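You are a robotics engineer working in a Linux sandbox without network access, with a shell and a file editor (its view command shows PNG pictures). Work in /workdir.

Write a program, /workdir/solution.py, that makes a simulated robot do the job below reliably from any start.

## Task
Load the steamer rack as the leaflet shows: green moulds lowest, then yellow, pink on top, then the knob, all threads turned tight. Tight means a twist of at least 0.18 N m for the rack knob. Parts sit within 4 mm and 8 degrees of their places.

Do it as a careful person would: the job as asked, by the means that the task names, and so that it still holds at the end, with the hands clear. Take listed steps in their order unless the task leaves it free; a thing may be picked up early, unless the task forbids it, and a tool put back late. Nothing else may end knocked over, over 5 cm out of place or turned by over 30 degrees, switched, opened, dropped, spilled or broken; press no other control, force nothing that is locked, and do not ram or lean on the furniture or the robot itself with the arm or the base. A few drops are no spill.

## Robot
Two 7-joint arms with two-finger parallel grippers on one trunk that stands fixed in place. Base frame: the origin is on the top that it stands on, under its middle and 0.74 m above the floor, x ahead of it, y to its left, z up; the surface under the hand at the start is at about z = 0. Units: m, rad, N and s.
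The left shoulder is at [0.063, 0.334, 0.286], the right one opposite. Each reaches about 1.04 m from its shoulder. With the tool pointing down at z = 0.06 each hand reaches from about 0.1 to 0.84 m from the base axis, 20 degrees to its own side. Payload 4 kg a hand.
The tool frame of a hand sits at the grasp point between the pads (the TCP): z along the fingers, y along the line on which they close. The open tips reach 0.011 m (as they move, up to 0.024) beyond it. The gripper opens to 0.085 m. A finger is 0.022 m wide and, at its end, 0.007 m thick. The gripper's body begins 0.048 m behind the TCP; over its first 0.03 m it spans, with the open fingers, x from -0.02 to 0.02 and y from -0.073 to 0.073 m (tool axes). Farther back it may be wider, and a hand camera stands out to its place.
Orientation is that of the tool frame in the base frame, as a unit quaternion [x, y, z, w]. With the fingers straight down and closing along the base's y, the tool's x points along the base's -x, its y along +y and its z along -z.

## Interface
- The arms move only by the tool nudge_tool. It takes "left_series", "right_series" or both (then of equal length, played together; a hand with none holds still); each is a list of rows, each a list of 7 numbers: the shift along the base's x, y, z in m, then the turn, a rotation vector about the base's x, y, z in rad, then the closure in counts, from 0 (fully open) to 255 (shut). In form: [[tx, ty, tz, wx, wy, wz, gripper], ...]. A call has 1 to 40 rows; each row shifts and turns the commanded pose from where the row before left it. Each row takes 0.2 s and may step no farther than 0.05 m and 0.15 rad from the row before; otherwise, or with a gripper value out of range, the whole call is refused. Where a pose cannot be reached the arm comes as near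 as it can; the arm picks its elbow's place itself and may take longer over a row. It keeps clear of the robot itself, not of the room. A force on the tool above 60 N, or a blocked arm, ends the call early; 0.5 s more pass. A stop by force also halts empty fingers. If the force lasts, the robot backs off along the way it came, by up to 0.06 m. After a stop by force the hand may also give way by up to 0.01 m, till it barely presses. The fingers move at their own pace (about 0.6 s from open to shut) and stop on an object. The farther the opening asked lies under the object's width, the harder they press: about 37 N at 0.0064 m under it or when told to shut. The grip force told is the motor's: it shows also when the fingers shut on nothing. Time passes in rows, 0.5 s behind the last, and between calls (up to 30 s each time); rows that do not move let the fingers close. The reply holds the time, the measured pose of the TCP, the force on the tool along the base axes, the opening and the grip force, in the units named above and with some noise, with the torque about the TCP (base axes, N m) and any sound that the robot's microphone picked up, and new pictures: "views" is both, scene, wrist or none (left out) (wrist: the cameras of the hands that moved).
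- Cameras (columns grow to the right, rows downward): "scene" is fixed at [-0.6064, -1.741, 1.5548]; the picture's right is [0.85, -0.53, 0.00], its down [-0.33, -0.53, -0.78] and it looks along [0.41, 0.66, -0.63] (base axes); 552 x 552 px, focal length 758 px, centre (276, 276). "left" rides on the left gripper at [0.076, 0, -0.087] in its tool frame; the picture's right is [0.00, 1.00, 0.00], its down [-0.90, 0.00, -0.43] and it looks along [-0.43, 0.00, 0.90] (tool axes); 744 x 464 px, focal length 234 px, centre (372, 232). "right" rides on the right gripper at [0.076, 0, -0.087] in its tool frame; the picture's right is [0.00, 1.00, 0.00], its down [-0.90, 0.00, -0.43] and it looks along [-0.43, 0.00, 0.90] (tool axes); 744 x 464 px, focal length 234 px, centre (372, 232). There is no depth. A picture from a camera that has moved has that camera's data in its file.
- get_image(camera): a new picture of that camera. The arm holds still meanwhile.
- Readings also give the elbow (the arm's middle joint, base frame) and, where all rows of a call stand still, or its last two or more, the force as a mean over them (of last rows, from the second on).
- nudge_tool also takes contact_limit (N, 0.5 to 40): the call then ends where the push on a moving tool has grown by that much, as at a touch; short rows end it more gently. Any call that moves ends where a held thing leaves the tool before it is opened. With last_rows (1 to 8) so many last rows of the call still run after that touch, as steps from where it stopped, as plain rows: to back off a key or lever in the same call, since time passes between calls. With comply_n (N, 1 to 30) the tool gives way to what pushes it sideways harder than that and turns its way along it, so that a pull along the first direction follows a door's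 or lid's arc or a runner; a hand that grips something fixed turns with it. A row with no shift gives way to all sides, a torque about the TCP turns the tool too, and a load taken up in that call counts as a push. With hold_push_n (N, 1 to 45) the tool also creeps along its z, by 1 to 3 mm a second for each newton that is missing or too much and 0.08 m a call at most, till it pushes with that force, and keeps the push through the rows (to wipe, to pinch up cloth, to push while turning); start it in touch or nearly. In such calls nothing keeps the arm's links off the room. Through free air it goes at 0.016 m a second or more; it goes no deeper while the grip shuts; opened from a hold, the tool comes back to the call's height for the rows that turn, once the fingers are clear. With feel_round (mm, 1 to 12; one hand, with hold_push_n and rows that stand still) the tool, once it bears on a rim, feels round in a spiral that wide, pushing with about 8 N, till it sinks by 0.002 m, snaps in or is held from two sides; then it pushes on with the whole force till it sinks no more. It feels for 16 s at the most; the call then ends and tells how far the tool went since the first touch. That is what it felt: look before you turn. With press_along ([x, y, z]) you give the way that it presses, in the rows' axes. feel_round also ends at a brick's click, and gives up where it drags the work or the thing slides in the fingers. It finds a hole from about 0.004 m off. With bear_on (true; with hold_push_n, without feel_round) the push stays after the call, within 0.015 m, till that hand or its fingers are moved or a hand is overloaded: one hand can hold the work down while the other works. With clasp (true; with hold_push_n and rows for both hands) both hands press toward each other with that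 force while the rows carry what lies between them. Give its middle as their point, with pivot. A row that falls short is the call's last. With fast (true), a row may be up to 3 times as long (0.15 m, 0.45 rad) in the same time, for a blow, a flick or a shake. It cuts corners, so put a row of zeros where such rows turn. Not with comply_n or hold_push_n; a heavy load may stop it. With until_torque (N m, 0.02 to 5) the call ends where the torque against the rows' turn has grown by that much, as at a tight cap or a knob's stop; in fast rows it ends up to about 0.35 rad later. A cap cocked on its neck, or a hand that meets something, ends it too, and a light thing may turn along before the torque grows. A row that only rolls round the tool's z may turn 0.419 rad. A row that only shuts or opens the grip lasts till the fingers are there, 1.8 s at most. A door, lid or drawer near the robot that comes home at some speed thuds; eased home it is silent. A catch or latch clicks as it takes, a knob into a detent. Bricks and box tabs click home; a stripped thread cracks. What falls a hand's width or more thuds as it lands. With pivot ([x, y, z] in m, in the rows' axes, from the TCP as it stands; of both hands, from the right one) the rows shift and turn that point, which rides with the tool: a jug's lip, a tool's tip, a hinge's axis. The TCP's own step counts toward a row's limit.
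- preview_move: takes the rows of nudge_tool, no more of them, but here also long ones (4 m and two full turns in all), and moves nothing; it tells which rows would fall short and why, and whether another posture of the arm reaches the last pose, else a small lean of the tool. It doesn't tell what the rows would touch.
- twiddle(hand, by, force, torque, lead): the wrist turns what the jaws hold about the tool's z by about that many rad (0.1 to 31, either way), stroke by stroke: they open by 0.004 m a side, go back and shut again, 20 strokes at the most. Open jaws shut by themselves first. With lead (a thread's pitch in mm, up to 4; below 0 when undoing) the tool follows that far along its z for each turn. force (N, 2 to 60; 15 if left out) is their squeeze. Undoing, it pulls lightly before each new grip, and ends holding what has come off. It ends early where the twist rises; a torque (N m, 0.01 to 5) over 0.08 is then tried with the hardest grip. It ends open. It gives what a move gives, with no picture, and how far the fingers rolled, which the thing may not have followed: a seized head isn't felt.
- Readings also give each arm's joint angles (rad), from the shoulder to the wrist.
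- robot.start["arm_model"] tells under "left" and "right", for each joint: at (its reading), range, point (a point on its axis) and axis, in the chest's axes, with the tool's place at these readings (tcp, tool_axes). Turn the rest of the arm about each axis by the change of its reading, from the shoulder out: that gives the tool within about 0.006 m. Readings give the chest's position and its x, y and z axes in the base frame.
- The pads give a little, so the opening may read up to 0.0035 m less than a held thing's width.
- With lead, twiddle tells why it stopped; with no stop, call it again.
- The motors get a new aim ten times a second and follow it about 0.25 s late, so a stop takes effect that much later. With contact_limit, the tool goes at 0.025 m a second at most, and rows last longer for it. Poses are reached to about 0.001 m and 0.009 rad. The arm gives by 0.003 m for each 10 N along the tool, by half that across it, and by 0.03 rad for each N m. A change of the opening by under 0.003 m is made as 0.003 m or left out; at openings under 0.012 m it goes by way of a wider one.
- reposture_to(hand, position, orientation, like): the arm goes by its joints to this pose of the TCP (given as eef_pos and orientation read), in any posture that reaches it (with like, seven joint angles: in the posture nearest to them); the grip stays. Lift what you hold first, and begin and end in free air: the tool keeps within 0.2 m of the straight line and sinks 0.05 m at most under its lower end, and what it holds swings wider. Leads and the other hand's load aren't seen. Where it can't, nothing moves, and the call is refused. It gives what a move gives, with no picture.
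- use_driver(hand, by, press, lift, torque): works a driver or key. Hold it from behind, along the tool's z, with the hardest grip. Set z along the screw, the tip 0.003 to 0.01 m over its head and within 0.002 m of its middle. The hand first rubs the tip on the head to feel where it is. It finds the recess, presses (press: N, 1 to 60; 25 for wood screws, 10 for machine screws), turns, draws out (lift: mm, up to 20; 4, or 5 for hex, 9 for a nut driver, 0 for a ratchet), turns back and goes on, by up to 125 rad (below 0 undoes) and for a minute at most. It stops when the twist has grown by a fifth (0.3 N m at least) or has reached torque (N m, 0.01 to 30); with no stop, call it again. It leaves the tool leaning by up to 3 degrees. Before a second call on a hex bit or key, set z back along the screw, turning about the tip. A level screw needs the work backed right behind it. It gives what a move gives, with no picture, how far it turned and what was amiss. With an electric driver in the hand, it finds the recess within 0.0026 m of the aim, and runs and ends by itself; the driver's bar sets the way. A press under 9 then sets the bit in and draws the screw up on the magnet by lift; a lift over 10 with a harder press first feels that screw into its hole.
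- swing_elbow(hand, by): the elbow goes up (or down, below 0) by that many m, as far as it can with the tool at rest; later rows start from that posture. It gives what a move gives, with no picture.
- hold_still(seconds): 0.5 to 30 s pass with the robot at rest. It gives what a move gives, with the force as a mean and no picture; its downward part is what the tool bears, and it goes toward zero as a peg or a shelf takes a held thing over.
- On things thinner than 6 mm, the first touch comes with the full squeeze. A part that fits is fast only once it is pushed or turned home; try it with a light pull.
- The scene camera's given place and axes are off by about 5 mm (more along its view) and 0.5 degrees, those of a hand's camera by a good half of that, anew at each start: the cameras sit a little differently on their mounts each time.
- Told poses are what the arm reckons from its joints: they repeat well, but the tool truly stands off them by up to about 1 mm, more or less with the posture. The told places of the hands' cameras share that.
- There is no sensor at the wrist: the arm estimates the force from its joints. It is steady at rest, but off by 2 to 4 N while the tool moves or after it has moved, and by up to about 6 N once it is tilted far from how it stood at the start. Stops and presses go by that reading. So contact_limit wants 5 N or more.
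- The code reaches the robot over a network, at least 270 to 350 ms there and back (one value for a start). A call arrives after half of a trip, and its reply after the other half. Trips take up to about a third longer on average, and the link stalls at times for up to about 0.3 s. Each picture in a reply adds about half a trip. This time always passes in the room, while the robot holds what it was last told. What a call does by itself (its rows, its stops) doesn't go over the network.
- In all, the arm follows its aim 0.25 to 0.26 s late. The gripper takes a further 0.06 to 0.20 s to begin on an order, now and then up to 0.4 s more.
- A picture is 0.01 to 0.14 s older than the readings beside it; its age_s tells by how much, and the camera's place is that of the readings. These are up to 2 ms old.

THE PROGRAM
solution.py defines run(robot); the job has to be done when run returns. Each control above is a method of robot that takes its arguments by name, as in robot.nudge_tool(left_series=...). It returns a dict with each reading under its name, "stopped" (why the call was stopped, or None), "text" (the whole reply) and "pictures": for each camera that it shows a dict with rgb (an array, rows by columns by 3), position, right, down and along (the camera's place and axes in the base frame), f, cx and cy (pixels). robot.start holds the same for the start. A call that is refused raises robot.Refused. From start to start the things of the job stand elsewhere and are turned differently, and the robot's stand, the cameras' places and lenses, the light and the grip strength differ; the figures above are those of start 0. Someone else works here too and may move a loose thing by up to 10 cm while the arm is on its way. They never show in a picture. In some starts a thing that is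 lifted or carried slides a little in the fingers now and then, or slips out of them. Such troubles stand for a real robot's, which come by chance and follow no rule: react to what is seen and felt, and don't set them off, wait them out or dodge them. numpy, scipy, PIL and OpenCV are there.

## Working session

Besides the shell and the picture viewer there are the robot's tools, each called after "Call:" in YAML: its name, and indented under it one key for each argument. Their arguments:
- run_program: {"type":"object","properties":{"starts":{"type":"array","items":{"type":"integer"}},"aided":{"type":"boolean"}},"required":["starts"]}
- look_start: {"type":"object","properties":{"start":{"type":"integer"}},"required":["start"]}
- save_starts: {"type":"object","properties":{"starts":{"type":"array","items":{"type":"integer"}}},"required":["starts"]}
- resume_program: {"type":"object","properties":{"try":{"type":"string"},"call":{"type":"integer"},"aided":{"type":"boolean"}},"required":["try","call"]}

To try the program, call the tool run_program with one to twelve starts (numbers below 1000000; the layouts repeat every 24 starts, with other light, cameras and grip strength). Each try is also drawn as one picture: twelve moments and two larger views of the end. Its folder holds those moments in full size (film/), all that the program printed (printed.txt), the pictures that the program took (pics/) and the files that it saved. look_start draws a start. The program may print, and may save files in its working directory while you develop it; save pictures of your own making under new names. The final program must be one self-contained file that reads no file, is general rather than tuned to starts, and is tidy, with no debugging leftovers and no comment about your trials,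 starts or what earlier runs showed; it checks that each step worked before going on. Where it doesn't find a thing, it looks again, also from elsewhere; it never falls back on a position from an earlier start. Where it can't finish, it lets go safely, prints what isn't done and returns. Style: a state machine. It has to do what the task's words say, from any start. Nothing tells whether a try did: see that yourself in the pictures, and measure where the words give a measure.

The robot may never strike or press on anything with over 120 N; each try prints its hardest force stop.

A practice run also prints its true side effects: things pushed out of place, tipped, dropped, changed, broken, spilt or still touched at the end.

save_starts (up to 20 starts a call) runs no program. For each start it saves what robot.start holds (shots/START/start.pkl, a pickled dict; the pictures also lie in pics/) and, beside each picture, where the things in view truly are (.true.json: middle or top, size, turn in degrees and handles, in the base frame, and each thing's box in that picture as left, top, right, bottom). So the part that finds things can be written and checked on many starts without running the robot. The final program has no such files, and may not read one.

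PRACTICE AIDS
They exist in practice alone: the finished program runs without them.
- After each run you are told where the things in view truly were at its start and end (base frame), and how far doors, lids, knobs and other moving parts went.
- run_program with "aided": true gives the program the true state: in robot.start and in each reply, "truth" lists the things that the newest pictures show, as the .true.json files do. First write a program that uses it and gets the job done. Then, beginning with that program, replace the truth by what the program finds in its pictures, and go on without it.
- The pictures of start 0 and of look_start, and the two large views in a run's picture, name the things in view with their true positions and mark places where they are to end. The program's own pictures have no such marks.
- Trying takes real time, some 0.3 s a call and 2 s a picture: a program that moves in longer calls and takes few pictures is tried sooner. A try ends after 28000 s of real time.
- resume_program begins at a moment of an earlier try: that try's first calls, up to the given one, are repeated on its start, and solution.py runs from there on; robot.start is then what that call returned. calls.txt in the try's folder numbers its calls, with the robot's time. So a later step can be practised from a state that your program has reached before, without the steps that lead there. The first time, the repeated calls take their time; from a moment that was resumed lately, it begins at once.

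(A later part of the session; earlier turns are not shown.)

```bash
cd /workdir; cat src/d_vision.py src/e_fit.py
```

```text
# ------------------------------------------------------------------------------------ pictures

class Shot:
    """A hand camera's picture, and which of its pixels the robot itself does not hide."""

    def __init__(self, arm, picture):
        self.arm = arm
        self.origin = np.array(picture["position"])
        self.frame = Rotation.from_matrix(np.column_stack([picture[k] for k in ("right", "down", "along")])).as_matrix()
        self.focal, self.centre = picture["f"], np.array([picture["cx"], picture["cy"]]) - 0.5
        self.rgb = cv2.GaussianBlur(np.asarray(picture["rgb"], np.float32), (0, 0), 0.7)
        self.clear = np.ones(self.rgb.shape[:2], np.uint8)
        self.hide(carried(finger_balls(arm.opening), arm.position, arm.axes))
        self.hide([(x, y, z, radius) for x, y, radius, bottom, top in (arm.column, arm.other.column, *Room.MAST)
                   for z in np.arange(bottom, min(top, self.origin[2]), radius / 2)])
        self.rgb *= 170 / np.percentile(self.rgb[self.clear > 0].max(-1), 70)

    def camera(self, mount=None):
        mount = self.arm.mount if mount is None else mount
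        return self.origin + self.frame @ mount[:3], self.frame @ Rotation.from_rotvec(mount[3:]).as_matrix()

    @property
    def eye(self):
        return self.camera()[0]

    def project(self, points, mount=None):
        eye, frame = self.camera(mount)
        rays = (points - eye) @ frame
        return self.centre + self.focal * rays[..., :2] / np.maximum(rays[..., 2:], 1e-3)

    def hide(self, balls):
        around = heading(np.arange(12) * TAU / 12)
        for ball in np.asarray(balls):
            ray = ball[:3] - self.eye
            if ray @ self.frame[:, 2] > 1.5 * ball[3]:
                across = np.linalg.svd(ray[None])[2][1:]
                rim = self.project(ball[:3] + 1.1 * ball[3] * around @ across)
                cv2.fillConvexPoly(self.clear, np.int32(np.clip(np.round(rim), -5000, 5000)), 0)

    def hide_part(self, part):
        """Leaves out what a part covers; one can still look through a plate's holes."""
        if part.kind != "plate":
            return self.hide(covering_balls(part))
        around, sheet = heading(np.arange(36) * TAU / 36), np.zeros_like(self.clear)
        for xy, radius, solid in [(part.xy, RADIUS["plate"], 1), *((xy, HOLE_RADIUS, 0) for xy in holes(part))]:
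            rim = self.project(np.column_stack([xy + radius * around, np.full(36, part.base + SHEET)]))
            cv2.fillConvexPoly(sheet, np.int32(np.clip(np.round(rim), -5000, 5000)), solid)
        self.clear[cv2.dilate(sheet, np.ones((3, 3), np.uint8)) > 0] = 0

    def read(self, pixels):
        """Colours at a 2-D array of pixel places, and whether they are in sight."""
        pixels = np.float32(np.clip(pixels, -5000, 5000))
        return (cv2.remap(self.rgb, pixels, None, cv2.INTER_LINEAR, borderMode=cv2.BORDER_REPLICATE),
                cv2.remap(self.clear, pixels, None, cv2.INTER_NEAREST) > 0)

    def colours(self, xy, z, radii):
        """The colours on level circles, by radius and by 36 bearings; NaN where hidden."""
        points = xy + np.multiply.outer(radii, heading(np.arange(36) * TAU / 36))
        rgb, seen = self.read(self.project(np.dstack([points, np.full(points.shape[:2], z)])))
        return np.where(seen[..., None], rgb, np.nan)


# -------------------------------------------------------------------------------- finding parts

ROUND_EDGES = {"plate": (0.007, (0.075,)), "foot": (0.0075, (0.069,)), "mould": (0.037, (0.025,)),
               "knob": (0.04, (0.0175,)), "spacer": (0.027, (0.011, 0.0056))}    # height and radii
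WIDEST_VIEW = 1.15                                   # tangent of the angle from straight down


def roundness(shot, z, radii):
    """A map of how much of these level circles shows as an edge, for each place of their middle."""
    pixel = (shot.eye[2] - z) / shot.focal
    steps = np.arange(-round(WIDEST_VIEW * shot.focal), round(WIDEST_VIEW * shot.focal) + 1) * pixel
    grid = np.dstack(np.meshgrid(shot.eye[0] + steps, shot.eye[1] + steps))
    rgb, seen = shot.read(shot.project(np.dstack([grid, np.full(grid.shape[:2], z)])))
    seen = np.float32(cv2.erode(np.uint8(seen), np.ones((3, 3), np.uint8)))
    dx, dy = (cv2.Sobel(rgb, cv2.CV_32F, *order) / 8 for order in ((1, 0), (0, 1)))
    xx, yy, xy = (np.einsum("ijk,ijk->ij", a, b) for a, b in ((dx, dx), (dy, dy), (dx, dy)))
    weight = seen / (xx + yy + 40)
    half = int(max(radii) / pixel) + 5
    offsets = np.dstack(np.meshgrid(*[np.arange(-half, half + 1)] * 2))
    rings = [np.exp(-0.5 * ((length(offsets) - radius / pixel) / 0.9) ** 2) for radius in radii]
    ring = sum(ring / ring.sum() for ring in rings) / len(rings)
    score = (cv2.filter2D((xx - yy) * weight, -1, ring * np.cos(2 * bearing(offsets)))
             + cv2.filter2D(2 * xy * weight, -1, ring * np.sin(2 * bearing(offsets))))
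    return grid, score / np.maximum(cv2.filter2D(seen, -1, ring, borderType=cv2.BORDER_CONSTANT), 0.75)


def colour_name(rgb):
    """The name of the colour that nearly all of these samples have, if there is one."""
    rgb = rgb[np.isfinite(rgb).all(-1)]
    if len(rgb) < 30:
        return ""
    hue, saturation, _ = cv2.cvtColor(np.float32(rgb[None]), cv2.COLOR_RGB2HSV)[0].T
    even = (saturation > 0.12) & (np.abs(saturation - np.median(saturation)) < 0.08)
    for name, middle, spread in (("green", 105, 38), ("yellow", 47, 19), ("pink", 345, 38)):
        if np.mean(even & (np.abs(wrap(hue - middle, 360)) < spread)) > 0.75:
            return name
    return ""


def hole_pattern(shot, xy, z):
    """How plainly three dark holes show round this place, and the bearing of one of them."""
    grey = shot.colours(xy, z, (0.036, 0.046, 0.056)).mean(-1)
    if np.isfinite(grey).mean() < 0.5:
        return 0.0, 0.0
    wave = np.nanmean((np.nanmean(grey) - grey) * np.exp(3j * np.arange(36) * TAU / 36))
    return abs(wave) / np.nanmean(grey), np.angle(wave) / 3


def identify(shot, kind, xy):
    """The part, if what lies inside a round edge at this place looks like one of its kind."""
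    z = ROUND_EDGES[kind][0]
    if kind == "mould":
        colour = colour_name(shot.colours(xy, z, (0.005, 0.011, 0.017)))
        return Part(kind, xy, TRAY_FLOOR, colour=colour) if colour else None
    if kind == "knob":
        fits = colour_name(shot.colours(xy, z, (0.004, 0.009, 0.014))) == "pink"
        return Part(kind, xy, TRAY_FLOOR / 2) if fits else None
    if kind == "spacer":
        bore, top = shot.colours(xy, z, (0.002, 0.0083)).mean(-1)
        return Part(kind, xy, TRAY_FLOOR / 2) if np.mean(top > 1.1 * bore.mean()) > 0.8 else None
    strength, yaw = hole_pattern(shot, xy, z)
    if kind == "plate":
        return Part(kind, xy, TRAY_FLOOR, yaw) if strength > 0.2 else None
    return Part(kind, xy) if strength < 0.15 else None


def detect(shot, least):
    """The parts on the table that a picture seems to show, each with its score, best first."""
    found = []
    for kind, (z, radii) in ROUND_EDGES.items():         # a part covers those of the kinds after it
        grid, score = roundness(shot, z, radii)
        peaks = (score > least) & (score >= cv2.dilate(score, np.ones((15, 15), np.uint8)))
        for value, xy in sorted(zip(score[peaks], grid[peaks]), key=lambda peak: -peak[0]):
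            covered = any(length(xy - part.xy) < RADIUS[part.kind] + RADIUS[kind] / 2
                          and known > min(value - 0.15, 0.55) for known, part in found)
            part = None if covered else identify(shot, kind, xy)
            if part:
                found.append((value, part))
    return sorted(found, key=lambda entry: -entry[0])


# ------------------------------------------------------------------------------ measuring parts

def circle(radius, z, count, brighter=0, at=(0.0, 0.0), far_only=False):
    """Rows for the points of a level circle: place, outward direction, brighter side, far_only.

    `brighter` is 1 for outside, -1 for inside and 0 if unknown.  A circle that is `far_only`
    shows as an edge only where it faces away from the camera."""
    outward = heading(np.arange(count) * TAU / count)
    return np.column_stack([at + radius * outward, np.tile(z, count), outward,
                            np.tile((0, brighter, far_only), (count, 1))])


def plate_openings():
    rows = []
    for angle in np.arange(3) * TAU / 3:
        rows.append(circle(HOLE_RADIUS, SHEET, 24, 1, HOLE_OFFSET * heading(angle)))
        rows += [circle(VENT_RADIUS, SHEET, 6, 1, out * heading(angle + TAU / 6 + by)) for out, by in VENTS]
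    return np.vstack(rows)


PLATE_OPENINGS = plate_openings()
RIMS = {"plate": circle(RADIUS["plate"], SHEET, 120, -1), "foot": circle(0.069, 0.0075, 120)}
CIRCLES = {"plate": np.vstack([RIMS["plate"][::2], circle(BORE_RADIUS, HEIGHT["plate"], 12), PLATE_OPENINGS]),
           "foot": RIMS["foot"], "mould": circle(0.025, 0.034, 60),
           "knob": np.vstack([circle(0.0161, 0.04, 60), circle(0.018, 0.038, 48, far_only=True)]),
           "spacer": np.vstack([circle(0.011, 0.0255, 36), circle(0.0056, 0.025, 24)])}


def placed(rows, state):
    """The points of these rows and their outward directions, for a state (x, y, base, yaw)."""
    spin = turn(2, state[3]).T
    return rows[:, :3] @ spin + state[:3], rows[:, 3:6] @ spin


def find_edges(shot, rows, state, window):
    """Looks across each point of a part's circles for the strongest edge within `window` pixels.

    Gives the rows that have one, its pixel, the way across it, and how many rows were in sight."""
    points, outward = placed(rows, state)
    pixels = shot.project(points)
    along = shot.project(points + 1e-4 * np.cross(UP, outward)) - pixels
    across = along[:, ::-1] * (-1, 1) / (length(along)[:, None] + 1e-12)
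    steps = np.arange(-window - 1, window + 1.01, 0.5)
    rgb, seen = shot.read(pixels[:, None] + steps[:, None] * across[:, None])
    slope = rgb[:, 2:] - rgb[:, :-2]
    strength = np.where(rows[:, 6:7] == 0, length(slope) / math.sqrt(3), rows[:, 6:7] * slope.mean(-1))
    best = (strength[:, 1:-1] * (1 - 0.5 * (steps[2:-2] / window) ** 2)).argmax(1) + 1
    before, peak, after = (strength[np.arange(len(rows)), best + k] for k in (-1, 0, 1))
    offset = steps[best + 1] + 0.25 * (before - after) / np.minimum(before - 2 * peak + after, -1e-6)
    rays = points - shot.eye
    in_sight = (seen.all(1) & (length(rays[:, :2]) < -WIDEST_VIEW * rays[:, 2])
                & ((rows[:, 7] == 0) | ((rays * outward).sum(1) > 0)))
    good = in_sight & (peak > 4) & (peak >= np.maximum(before, after))
    return rows[good], (pixels + offset[:, None] * across)[good], across[good], in_sight.sum()


def fit(shots, parts, windows=(5, 3, 2), height=False, mount=False, circles=CIRCLES):
    """Moves the parts to where their circles match the edges in the pictures.

    With `height` their heights are fitted too, and with `mount` the camera's place on the hand.
    Gives for each part the share of its points in sight that lie on an edge."""
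    arm = shots[0].arm
    free = np.array([1, 1, height, 1])
    for window in windows:
        states = np.array([(*part.xy, part.base, part.yaw) for part in parts])
        edges = [(shot, k, *find_edges(shot, circles[part.kind], states[k], window))
                 for shot in shots for k, part in enumerate(parts)]
        edges = [entry for entry in edges if entry[-1] > 10]

        def misses(change):
            moved = states + change[6:].reshape(-1, 4) * free
            camera = arm.mount + change[:6] if mount else None
            return [((shot.project(placed(rows, moved[k])[0], camera) - pixels) * across).sum(1)
                    for shot, k, rows, pixels, across, _ in edges]

        stiffness = np.r_[np.full(6, 30), np.ravel([(10, 10, 100, 1 if part.kind == "plate" else 1e5) for part in parts])]
        change = least_squares(lambda x: np.concatenate(misses(x) + [x * stiffness]), np.zeros(len(stiffness)),
                               loss="soft_l1", f_scale=window / 8, x_scale=1e-3, max_nfev=8).x
        left_over = misses(change)
        for part, state in zip(parts, states + change[6:].reshape(-1, 4) * free):
            part.xy, part.base, part.yaw = state[:2], state[2], state[3]
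        if mount:
            arm.mount = arm.mount + change[:6]
    matched, in_sight = np.zeros((2, len(parts)))
    for (_, k, *_, count), miss in zip(edges, left_over):
        matched[k] += np.sum(np.abs(miss) < 1.2)
        in_sight[k] += count
    return matched / np.maximum(in_sight, 24)


def contrast(shot, rows, state):
    """How much brighter it is outside a part's circles than inside, and how unlike; up to 2."""
    points, outward = placed(rows, state)
    rgb, seen = shot.read(shot.project(points[:, None] + np.array([[-0.002], [0.002]]) * outward[:, None]))
    step = (rgb[:, 1] - rgb[:, 0])[seen.all(1)]
    return np.sum(np.tanh(length(step) / 50) + np.tanh(step.mean(1) / 30)) / max(len(step), 20)


def sight_disc(shot, disc, within):
    """Finds a plate or the foot at its known height near its known place; gives it as seen, or None."""
    rim = RIMS[disc.kind][0]
    grid, score = roundness(shot, disc.base + rim[2], rim[:1])
    score[length(grid - disc.xy) > within] = 0
    if score.max() < (0.3 if within < 0.01 else 0.5):
        return None
    seen = replace(disc, xy=grid[np.unravel_index(score.argmax(), score.shape)])
    fit([shot], [seen], (3, 2), circles=RIMS)
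    if disc.kind == "foot":
        return seen if identify(shot, "foot", seen.xy) else None
    seen.yaw = max(disc.yaw + np.radians(np.arange(-60, 60, 1.5)),
                   key=lambda yaw: contrast(shot, PLATE_OPENINGS, (*seen.xy, seen.base, yaw)))
    return seen if fit([shot], [seen], (3, 2))[0] > 0.35 else None


def sight_rod(shot, xy):
    """The middle of the rod's tip near a place, and how plainly it shows (up to 1).

    From above it is an even disc, dark or bright, in a ring of another shade."""
    steps = np.arange(-0.003, 0.003, 0.0001)
    places = np.dstack(np.meshgrid(xy[0] + steps, xy[1] + steps, ROD_TOP)).reshape(-1, 1, 3)
    around = np.column_stack([heading(np.arange(24) * TAU / 24), np.zeros(24)])
    core, disc, ring = (shot.read(shot.project(places + radius * around))[0] for radius in (0.0015, 0.0028, 0.0044))
    score = (np.tanh(length(ring - disc) / 25) - np.tanh(length(disc - core) / 25)).mean(1)
    best = (score - (length(places[:, 0, :2] - xy) / 0.008) ** 2).argmax()
    return places[best, 0, :2], score[best]
```

```bash
cd /workdir; cat src/f_plan.py; cat dev/sim.py dev/dbg.py dev/par.sh dev/why.py
```

```text
# ---------------------------------------------------------------------------- planning a transfer

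WIDTH = {"mould": 0.052, "plate": 0.0235, "spacer": 0.022, "knob": 0.037}        # where it is gripped
GRIP_DEPTH = {"mould": 0.011, "plate": 0.0145, "spacer": 0.011, "knob": 0.015}    # finger tips below its top
PLAY = 0.016                                         # the fingers open by this much more than the width
ANY_TILT = np.radians([10, 20, 30, 40, 50])
THREADING_TILT = np.radians([38])                    # the camera then looks down the bore, at the rod
RACK_TILTS = {"mould": ANY_TILT, "plate": THREADING_TILT, "spacer": THREADING_TILT, "knob": np.zeros(1)}
AZIMUTHS = np.radians(np.arange(-180, 180, 15))
HAND_MARGIN = 0.003
STROKE = 2.97                                        # how far the hand rolls at a time to turn the knob
LIFT = 0.07                                          # a carried part then clears all loose ones
OVER_ROD = ROD_TOP + 0.025


def posts_of(parts):
    """Upright cylinders (x, y, radius, bottom, top) that cover these parts."""
    posts = []
    for part in parts:
        if part.kind == "foot":
            posts.append((*part.xy, ROD_RADIUS, 0, ROD_TOP))
        elif part.kind == "plate":
            posts += [(*part.xy, HUB_RADIUS, 0, part.top), (*part.xy, RADIUS["plate"], -1, part.base - 0.005)]
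        else:
            posts.append((*part.xy, RADIUS[part.kind], 0, part.top))
    return posts


def holes(plate):
    return plate.xy + HOLE_OFFSET * heading(plate.yaw + np.arange(3) * TAU / 3)


def seated_mould(plate, xy, colour):
    return Part("mould", xy, plate.base + MOULD_SEAT - HEIGHT["mould"], colour=colour)


def grip_pose(part, azimuth, tilt):
    """The pose in which the pads bear on the top of this part's side."""
    azimuth, tilt = np.broadcast_arrays(azimuth, tilt)
    tip, depth = finger_reach(WIDTH[part.kind]), GRIP_DEPTH[part.kind]
    back = tip * np.sin(tilt) - np.minimum(2 / 3 * depth * np.tan(tilt), PAD_HALF_WIDTH * np.cos(tilt))
    z = part.top - depth + tip * np.cos(tilt) + PAD_HALF_WIDTH * np.sin(tilt)
    return np.concatenate([part.xy + back[..., None] * heading(azimuth), np.stack([z, azimuth, tilt], -1)], -1)


def grips(part, azimuths, tilts):
    return grip_pose(part, *np.meshgrid(azimuths, tilts)).reshape(-1, 5)


def sighting_pose(xy, pose):
    """This pose, moved sideways till the camera is straight above a place."""
    return np.r_[xy - (tool_axes(pose) @ CAMERA)[:2], pose[2:]]


def look_pose(part, grip):
    """Where the hand stops to look at a part before it takes it in this grip."""
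    return sighting_pose(part.xy, raised(grip, 0.05))


def way_out(goal, place):
    """The pose above a place in which the finger tips are clear again."""
    return raised(place, max((OVER_ROD if goal.racked else 0) - goal.top + GRIP_DEPTH[goal.kind], 0.06))


def covering_balls(part):
    if part.kind == "plate":
        balls = np.column_stack([0.066 * heading(np.arange(16) * TAU / 16), np.tile((0.01, 0.014), (16, 1))])
    else:
        balls = np.array([(0, 0, HEIGHT[part.kind] / 2, math.hypot(RADIUS[part.kind], HEIGHT[part.kind] / 2))])
    return balls + (*part.xy, part.base, 0)


def load_balls(part, grip):
    """Balls in the tool frame that cover the part when it is held in this grip."""
    balls = covering_balls(part)
    balls[:, :3] = (balls[:, :3] - grip[:3]) @ tool_axes(grip)
    return balls


@dataclass
class Transfer:
    """How one arm takes a part to its goal.  The poses are those of the hand."""
    arm: Arm
    part: Part
    goal: Part
    pick: np.ndarray
    carry: np.ndarray                                # from above the pick to above the place
    place: np.ndarray

    @property
    def threaded(self):
        """Whether the part goes over the rod."""
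        return self.goal.racked and self.goal.kind != "mould"

    @property
    def screwed(self):
        return self.goal.racked and self.goal.kind == "knob"

    def taking(self):
        """The leg from the look at the part till it is lifted."""
        look = look_pose(self.part, self.pick)
        return resample([look, raised(self.pick, look[2] - self.pick[2]), self.pick, self.carry[0]], 0.035, 0.15)

    def placing(self):
        """The leg from above the place till the hand is clear again."""
        hover, place = self.carry[-1], self.place
        corners = [hover, place]
        if self.screwed:
            corners = [hover, sighting_pose(self.goal.xy, hover), hover, place, turned(place, -STROKE), place]
        return resample(corners + [way_out(self.goal, place)], 0.035, 0.2)

    def legs(self):
        return [self.taking(), *legs_of(self.carry), self.placing()]


def carry_paths(arm, part, goal, pick, place, posts):
    """Paths with room for hand and part from above the pick to above the place, the lowest first."""
    low = OVER_ROD if goal.racked and goal.kind != "mould" else max(LIFT, goal.top + 0.027)
    load = [load_balls(part, pick)]
    for top, ramp in ((low, 4 / 9), (max(low, OVER_ROD), 1 / 3), (max(low, OVER_ROD), 0)):
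        for course in COURSES:
            path = arm.path(raised(pick, LIFT - part.base), raised(place, top - goal.base),
                            top + pick[2] - part.base, ramp, course)
            if (arm.hand_gap(resample(path, 0.012, 0.1), WIDTH[part.kind], posts, load).min() >= 2 * HAND_MARGIN
                    and arm.standing_ease(resample(path, 0.04, 0.2), posts).min() >= 0):
                yield path


def grip_ease(arm, part, poses, posts):
    """How freely hand and arm can come down to each of these grips of a part."""
    descent = poses + np.linspace(0, 0.09, 7)[:, None, None] * (0, 0, 1, 0, 0)
    gap = np.minimum(arm.hand_gap(descent, WIDTH[part.kind] + PLAY, posts).min(0),
                     arm.hand_gap(poses, WIDTH[part.kind], posts))
    ease = (gap - HAND_MARGIN) / 0.008
    roomy = ease >= 0
    if roomy.any():
        ease[roomy] = np.minimum(ease[roomy], arm.standing_ease(poses[roomy], posts))
    return ease


def mishaps(arm, poses):
    """How often a grip much like each of these has not worked."""
    return sum((length(poses[:, :3] - grip[:3]) < 0.02) & (np.abs(wrap(poses[:, 3] - grip[3])) < 0.5) for grip in arm.shunned)


def grip_pairs(arm, part, goal, posts):
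    """Pairs of a pick and a place that each have room, with a first guess at their cost."""
    tilts = RACK_TILTS[part.kind] if goal.racked else ANY_TILT
    keyed = part.kind == "plate"                     # the other parts may be turned at will
    picks, places = grips(part, AZIMUTHS, tilts), grips(goal, AZIMUTHS + (goal.yaw - part.yaw) * keyed, tilts)
    pick_ease, place_ease = grip_ease(arm, part, picks, posts), grip_ease(arm, goal, places, posts)
    looks = np.array([look_pose(part, pick) for pick in picks])
    pick_ease = np.minimum(pick_ease, arm.standing_ease(looks, posts))
    pick_ease[arm.hand_gap(looks, WIDTH[part.kind] + PLAY, posts) < ARM_MARGIN] = -1
    pick_cost, place_cost = strain(pick_ease) + mishaps(arm, picks), strain(place_ease) + mishaps(arm, places)
    swing = arm.bearing_change(part.xy, goal.xy)
    pairs = []
    for i in np.flatnonzero(pick_ease >= 0):
        wound = wrap(arm.q[6] + arm.winding(picks[i, 3] - arm.pose[3] - arm.bearing_change(arm.pose, part.xy)))
        for j in np.flatnonzero((place_ease >= 0) & (places[:, 4] == picks[i, 4])):
            twist = wrap(places[j, 3] - picks[i, 3] - swing)
            if keyed and abs(wrap(part.yaw + swing + twist - goal.yaw, TAU / 3)) > 0.01:
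                continue
            for extra in (twist, twist - math.copysign(TAU, twist)):
                roll = wound + arm.winding(extra)
                rolls = [wound, roll] + [roll + arm.winding(-STROKE)] * (goal.kind == "knob" and goal.racked)
                cost = 0.05 * abs(extra) + 0.3 * picks[i, 4] + pick_cost[i] + place_cost[j]
                guess = cost + 0.05 * abs(wound - arm.q[6]) + 0.4 * max(np.abs(rolls).max() - 2.3, 0)
                place = np.r_[places[j, :3], picks[i, 3] + swing + extra, places[j, 4]]
                pairs.append((guess, cost, (i, (goal, j)), goal, picks[i], place))
    return pairs


def transfer_aims(arm, part, goals, posts, patience):
    """Aims from which this arm can take the part to one of the goals, the likeliest first.

    Grips that have been tried become less likely; `patience` is the number of tries."""
    pairs, tried = [pair for goal in goals for pair in grip_pairs(arm, part, goal, posts)], Counter()
    for _ in range(min(patience, len(pairs))):
        index = min(range(len(pairs)), key=lambda k: pairs[k][0] + 0.06 * sum(tried[end] for end in pairs[k][2]))
        _, cost, ends, goal, pick, place = pairs.pop(index)
        tried.update(ends)
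        for carry in islice(carry_paths(arm, part, goal, pick, place, posts), 2):
            transfer = Transfer(arm, part, goal, pick, carry, place)
            aim = arm.aim_at(look_pose(part, pick), transfer.legs(), cost, posts, transfer)
            if aim:
                yield aim
                break


def handiest_yaw(arm, foot, posts):
    """The turn of the plates in which this arm gets at all holes best; as drawn, if that will do."""
    def merit(yaw):
        plate = Part("plate", foot.xy, COLLAR_TOP, yaw)
        moulds = [seated_mould(plate, xy, "") for xy in holes(plate)]
        return min(AMPLE, *(grip_ease(arm, mould, grips(mould, AZIMUTHS, ANY_TILT), posts).max()
                            for mould in moulds)) - 0.3 * abs(yaw)
    return max(np.radians([0, 20, -20, 40, -40, 60]), key=merit)


"""kinematic dry run of the job's planning and motion; no vision"""
exec(open('/workdir/dev/layouts.py').read())
VIEWS=int(os.environ.get('VIEWS',0))
class Sim:
    class Refused(Exception): pass
    def __init__(s,n):
        s.start=pickle.load(open(f'/workdir/shots/{n%24}/start.pkl','rb')); s.t=0; s.sw=0; s.rng=np.random.default_rng(n); s.worst=9; s.trace=[]
        s.kin={k:Kinematics(s.start['arm_model'][k],np.array(s.start['chest position'])) for k in('left','right')}
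        s.q={k:np.array(s.start[k+'_joint angles']) for k in s.kin}
        s.aim={k:(np.array(s.start[k+'_eef_pos']),Rotation.from_quat(s.start[k+'_orientation']).as_matrix()) for k in s.kin}; s.op={k:.085 for k in s.kin}
    def reply(s,k):
        return {k+'_joint angles':s.q[k].tolist(),k+'_eef_pos':s.aim[k][0].tolist(),k+'_orientation':Rotation.from_matrix(s.aim[k][1]).as_quat().tolist(),k+'_opening':s.op[k],k+'_finger_force':30,'stopped':None}
    def nudge_tool(s,left_series=None,right_series=None,**o):
        k='left' if left_series else 'right'
        for r in left_series or right_series:
            assert length(np.array(r[:3]))<=.05 and length(np.array(r[3:6]))<=.15, r
            s.aim[k]=s.aim[k][0]+r[:3],Rotation.from_rotvec(r[3:6]).as_matrix()@s.aim[k][1]
            for _ in range(2): s.q[k]=s.kin[k].step(s.q[k],*s.aim[k])[0]
            s.op[k]=.085*(1-r[6]/255); s.t+=.2; s.trace.append((k,s.q[k]))
        s.t+=.9; return s.reply(k)
    def swing_elbow(s,hand,by):
        kin=s.kin[hand]; q=s.q[hand]; z0=kin.elbow_height(q); by+=s.rng.normal(0,.003)-.003*np.sign(by); s.sw+=1; s.t+=2
        for _ in range(200):
            J,rise,_,_=kin.jacobian(q); f=np.linalg.svd(J)[0][:,-1]; rate=f@rise
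            if abs(rate)<.027*(by>0) or abs(kin.elbow_height(q)-z0)>abs(by): break
            q=kin.step(q+.03*f*np.sign(rate*by),*s.aim[hand])[0]
        s.q[hand]=q; return s.reply(hand)
def dry(n,seed=0,verbose=False):
    sim=Sim(n); job=Job(sim); parts=layout(n); line=[]; t0=time.process_time(); rng=np.random.default_rng(seed)
    for name,c in (Counter(STEPS)-Counter(p.name for p in parts)).items():
        for _ in range(c): parts.append(Part('mould',np.array([.05+.07*len(parts)%3,-.5]),0,0,name.split()[0])); line.append('(added)')
    if seed:
        for p in [parts[k] for k in rng.choice(len(parts),2,replace=False)]:
            for _ in range(50):
                xy=p.xy+rng.uniform(.04,.1)*heading(rng.uniform(0,TAU))
                if all(length(xy-o.xy)>RADIUS[p.kind]+RADIUS[o.kind]+.012 for o in parts if o is not p) and min(length(xy-(.063,y)) for y in(.334,-.334,0))>RADIUS[p.kind]+.08: p.xy=xy; line.append(f'[{p.kind[0]}]'); break
    try:
        job.room.fit_round([p for _,p in detect(Shot(job.arms['left'],sim.start['pictures']['left']),.5) if p.kind=='plate'])
        for v in SURVEY_VIEWS*VIEWS:
            arm=job.arms[v[0]]; t1=sim.t
            try: arm.other.park(job.posts()); arm.stand_over(np.array(v[1]),math.radians(v[2]),job.posts())
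            except Trouble as e: line.append(f'VIEW{SURVEY_VIEWS.index(v)}:{str(e)[4:28]}'); continue
            d=abs(math.degrees(wrap(arm.pose[3]-math.radians(v[2])))); line.append(f'{sim.t-t1:.0f}'+(f'v{d:.0f}' if d>20 else ''))
            job.room.fit_round([p for p in parts if length(p.xy-v[1][:2])<.3])
        job.foot=[p for p in parts if p.kind=='foot'][0]; job.loose=[p for p in parts if p.kind!='foot']; job.room.fit_round(parts); line.append(f'survey{sim.t:.0f}s')
        while len(job.rack)<len(STEPS):
            t1=time.process_time()
            try:
                st=job.choose(); m=job.transfer
                if st!=job.approach: raise Trouble('no way')
                pass; arm=m.arm; t1=time.process_time()-t1
                arm.set_opening(WIDTH[m.part.kind]+PLAY); arm.go(job.way.legs,job.posts(m.part),ahead=m.legs())
            except Trouble as e:
                if 'no room' not in str(e) or line.count('re')>3: raise
                line.append('re'); continue
            job.loose.remove(m.part); job.vacant.append(m.part)
            arm.move(m.taking()); arm.go(legs_of(m.carry),job.posts(),ahead=[m.placing()]); arm.move(m.placing())
            if len(line)>40: raise Trouble('loop')
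            (job.rack if m.goal.racked else job.loose).append(m.goal)
            line.append(f"{m.part.kind[0]}{arm.side[0].upper()}{'' if m.goal.racked else '~'}{job.way.cost:.1f}"+(f'({t1:.0f}s)' if t1>10 else ''))
        job.finish=None
        for arm in job.arms.values(): arm.park(job.posts())
    except Trouble as e:
        line.append(f'FAIL {STEPS[len(job.rack)%15]} {e} '+' '.join(f'{a.side[0]}{a.q.round(1)}' for a in job.arms.values()))
    print(n,f'cpu{time.process_time()-t0:.0f} t{sim.t:.0f} sw{sim.sw}',' '.join(line),flush=True); return job
if __name__=='__main__':
    for a in sys.argv[1:]: dry(*map(int,a.split(':')))


# ---- development harness
import pickle as _pk, time as _tm, traceback as _tb
_LOG = open("log.txt", "w")
def L(*a):
    print(*a, file=_LOG, flush=True)
np.set_printoptions(precision=4, suppress=True, linewidth=200)
_N = [0, 0]; _SEEN = []; _JOB = [None]
def _shot(self):
    r = self.robot.get_image(camera=self.side); p = r["pictures"][self.side]; _N[0] += 1; _N[1] += 1
    job = _JOB[0]
    d = dict(side=self.side, picture=p, truth=r.get("truth"), mount=self.mount, readings={k: v for k, v in self.readings.items() if k not in ("pictures", "truth", "arm_model")}, state=getattr(job, "_state", ""))
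    for k in ("loose", "rack"): d[k] = [(q.kind, q.xy, q.base, q.yaw, q.colour) for q in getattr(job, k)]
    d["foot"] = job.foot and job.foot.xy
    T = job.transfer
    if T: d["move"] = dict(part=(T.part.kind, T.part.xy, T.part.base, T.part.yaw, T.part.colour), goal=(T.goal.kind, T.goal.xy, T.goal.base, T.goal.yaw, T.goal.colour), pick=T.pick)
    _pk.dump(d, open(f"s{_N[0]:03d}.pkl", "wb")); L(f"  #{_N[1]} shot s{_N[0]:03d}", self.side)
    if r.get("truth"):
        for t in r["truth"]:
            if t["name"].split()[-1] in RADIUS and t["centre"][2] < 0.03 or t["name"].endswith("foot"):
                if not any(n == t["name"] and length(np.array(c[:2]) - t["centre"][:2]) < 0.004 for n, c in _SEEN):
                    if job.foot is not None: L("    TRUTH NEW PLACE", t["name"], t["centre"], t.get("yaw"), t.get("tilt"))
                    _SEEN.append((t["name"], t["centre"]))
    if r.get("truth") and job.foot is not None:
        L("    truth near rack:", [(t["name"].split()[0][:3] + t["name"].split()[-1][:2], t["centre"], t.get("yaw"), t.get("tilt")) for t in r["truth"] if length(np.array(t.get("centre", [9, 9])[:2]) - job.foot.xy) < 0.08][-4:])
    return Shot(self, p)
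Arm.shot = _shot
_call = Arm.call
def _c(self, control, **a):
    _call(self, control, **a); r = self.readings; _N[1] += 1
    rows = a.get(self.side + "_series")
    L(f"  #{_N[1]} t{r['t']} {self.side[0]} {len(rows) if rows else 'other'} {({k: v for k, v in a.items() if 'series' not in k and k not in ('position', 'orientation', 'like', 'hand')})} pos {self.position} F {self.force} M {r[self.side + '_moment']} open {self.opening} grip {r[self.side + '_finger_force']} stop {r['stopped']}",
      [l for l in r["text"].split("\n") if not l.startswith(("left_", "right_", "t:", "chest", "truth", "left joints allow", "right joints allow"))][:4] or "")
Arm.call = _c
_fit = fit
def fit(shots, parts, *a, **k):
    before = [np.r_[p.xy, p.base] for p in parts]; m = _fit(shots, parts, *a, **k)
    if len(parts) == 1: L(f"  fit {parts[0].name} n{len(shots)} -> {parts[0].xy} base {parts[0].base:.4f} yaw {math.degrees(parts[0].yaw):.1f} d {((np.r_[parts[0].xy, parts[0].base] - before[0]) * 1000).round(1)} match {m.round(2)}")
    else: L(f"  fit {len(parts)} parts match {m.round(2)} mount {(shots[0].arm.mount * 1000).round(1)}")
    return m
def _wrap(name):
    f = getattr(Job, name)
    def g(self):
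        _JOB[0] = self; self._state = name; t = _tm.process_time(); L(f"== {name} (rack {len(self.rack)})")
        try: n = f(self)
        except Exception as e:
            L("!! ", name, repr(e))
            if not isinstance(e, Trouble): L(_tb.format_exc())
            raise
        if name == "choose" and n == self.approach: T = self.transfer; L(f"  plan {T.arm.side} {T.part.name} {T.part.xy} -> {T.goal.xy} az {np.degrees(T.pick[3]):.0f}->{np.degrees(T.place[3]):.0f} tilt {np.degrees(T.pick[4]):.0f} ease {T.merit:.2f} cpu {_tm.process_time() - t:.1f}")
        if name == "survey": L("  parts", [(p.name, p.xy.round(4).tolist()) for p in [self.foot] + self.loose if p])
        return n
    g.__name__ = name
    setattr(Job, name, g)
for _n, _f in list(vars(Job).items()):
    if callable(_f) and _n in ("survey", "choose", "approach", "grasp", "carry", "align", "seat", "release", "check", "tighten", "screw", "recover", "finish", "give_up", "put_back", "inspect", "search"): _wrap(_n)

_sr = sight_rod
def sight_rod(shot, xy, *a):
    r = _sr(shot, xy, *a); L("  rod", r, None if r is None else ((r - xy) * 1000).round(1)); return r
_nt = Job.notice
def _notice(self, shot):
    c = _nt(self, shot)
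    if c: L("  NOTICED", [(p.name, p.xy.round(3).tolist()) for p in [self.foot] + self.loose])
    return c
Job.notice = _notice
#!/bin/bash
# par.sh out args... : dry runs on two cores
export OMP_NUM_THREADS=1; out=$1; shift; printf '%s\n' "$@" | xargs -P2 -n1 timeout ${TMO:-280} python3 /workdir/dev/sim.py > $out 2>&1; sort -n $out
exec(open('/workdir/dev/sim.py').read().replace("__name__=='__main__'","False"))
NAMES=[f'q{i}' for i in range(1,8)]+['flip','agil','u1','u2','u3','elbow','f1','f2','f3','wrist','w1','w2','w3','w4','w5']
def why_legs(arm,reach,legs,posts):
    last=reach
    for k in range(1,len(legs)+1):
        r=arm.rehearse(reach,legs[:k],posts)
        if r is None:
            sw=arm.kin.swings(last.q,0); ok=np.logical_and.accumulate(arm.eases(sw,posts).min(-1)>=0); q=np.vstack([last.q,sw[ok]])
            e=arm.eases(arm.kin.follow(q,legs[k-1]),posts).min(0); b=np.argsort(-e.min(-1))[:2]
            return f'leg {k}/{len(legs)} {legs[k-1][0].round(2)}->{legs[k-1][-1].round(2)} n{len(q)} '+' '.join(f'{NAMES[e[i].argmin()]} {e[i].min():.1f} q{q[i].round(1)}' for i in b)
        last=r
    return f'OK {last.cost.min():.1f}'
def why_plan(job,arm,part,goal,n=6):
    posts=job.posts(part); pairs=sorted(grip_pairs(arm,part,goal,posts),key=lambda p:p[0]); print(arm.side,part.name,part.xy,'->',goal.xy,len(pairs),'pairs; q',arm.q.round(1))
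    for guess,cost,ends,pick,place in pairs[:n]:
        look=look_pose(part,pick); any_=arm.anyhow_at(look,posts); load=[load_balls(part,pick)]; out=[]; k=0
        for carry in carry_paths(arm,part,goal,pick,place,posts):
            gap=arm.hand_gap(resample(carry,.012,.1),WIDTH[part.kind],posts,load).min(); st=arm.standing_ease(carry,posts).min()
            if gap<2*HAND_MARGIN or st<0 or not any_: out.append(f'({gap:.3f},{st:.1f})'); continue
            out.append('\n      '+why_legs(arm,any_,Transfer(arm,part,goal,pick,carry,place).legs(),posts)); k+=1
            if k==2: break
        print(f'  {guess:.2f} az {np.degrees(pick[3]):.0f}->{np.degrees(place[3]):.0f} tilt {np.degrees(pick[4]):.0f} any {any_ and len(any_.q)}',' '.join(out))
```

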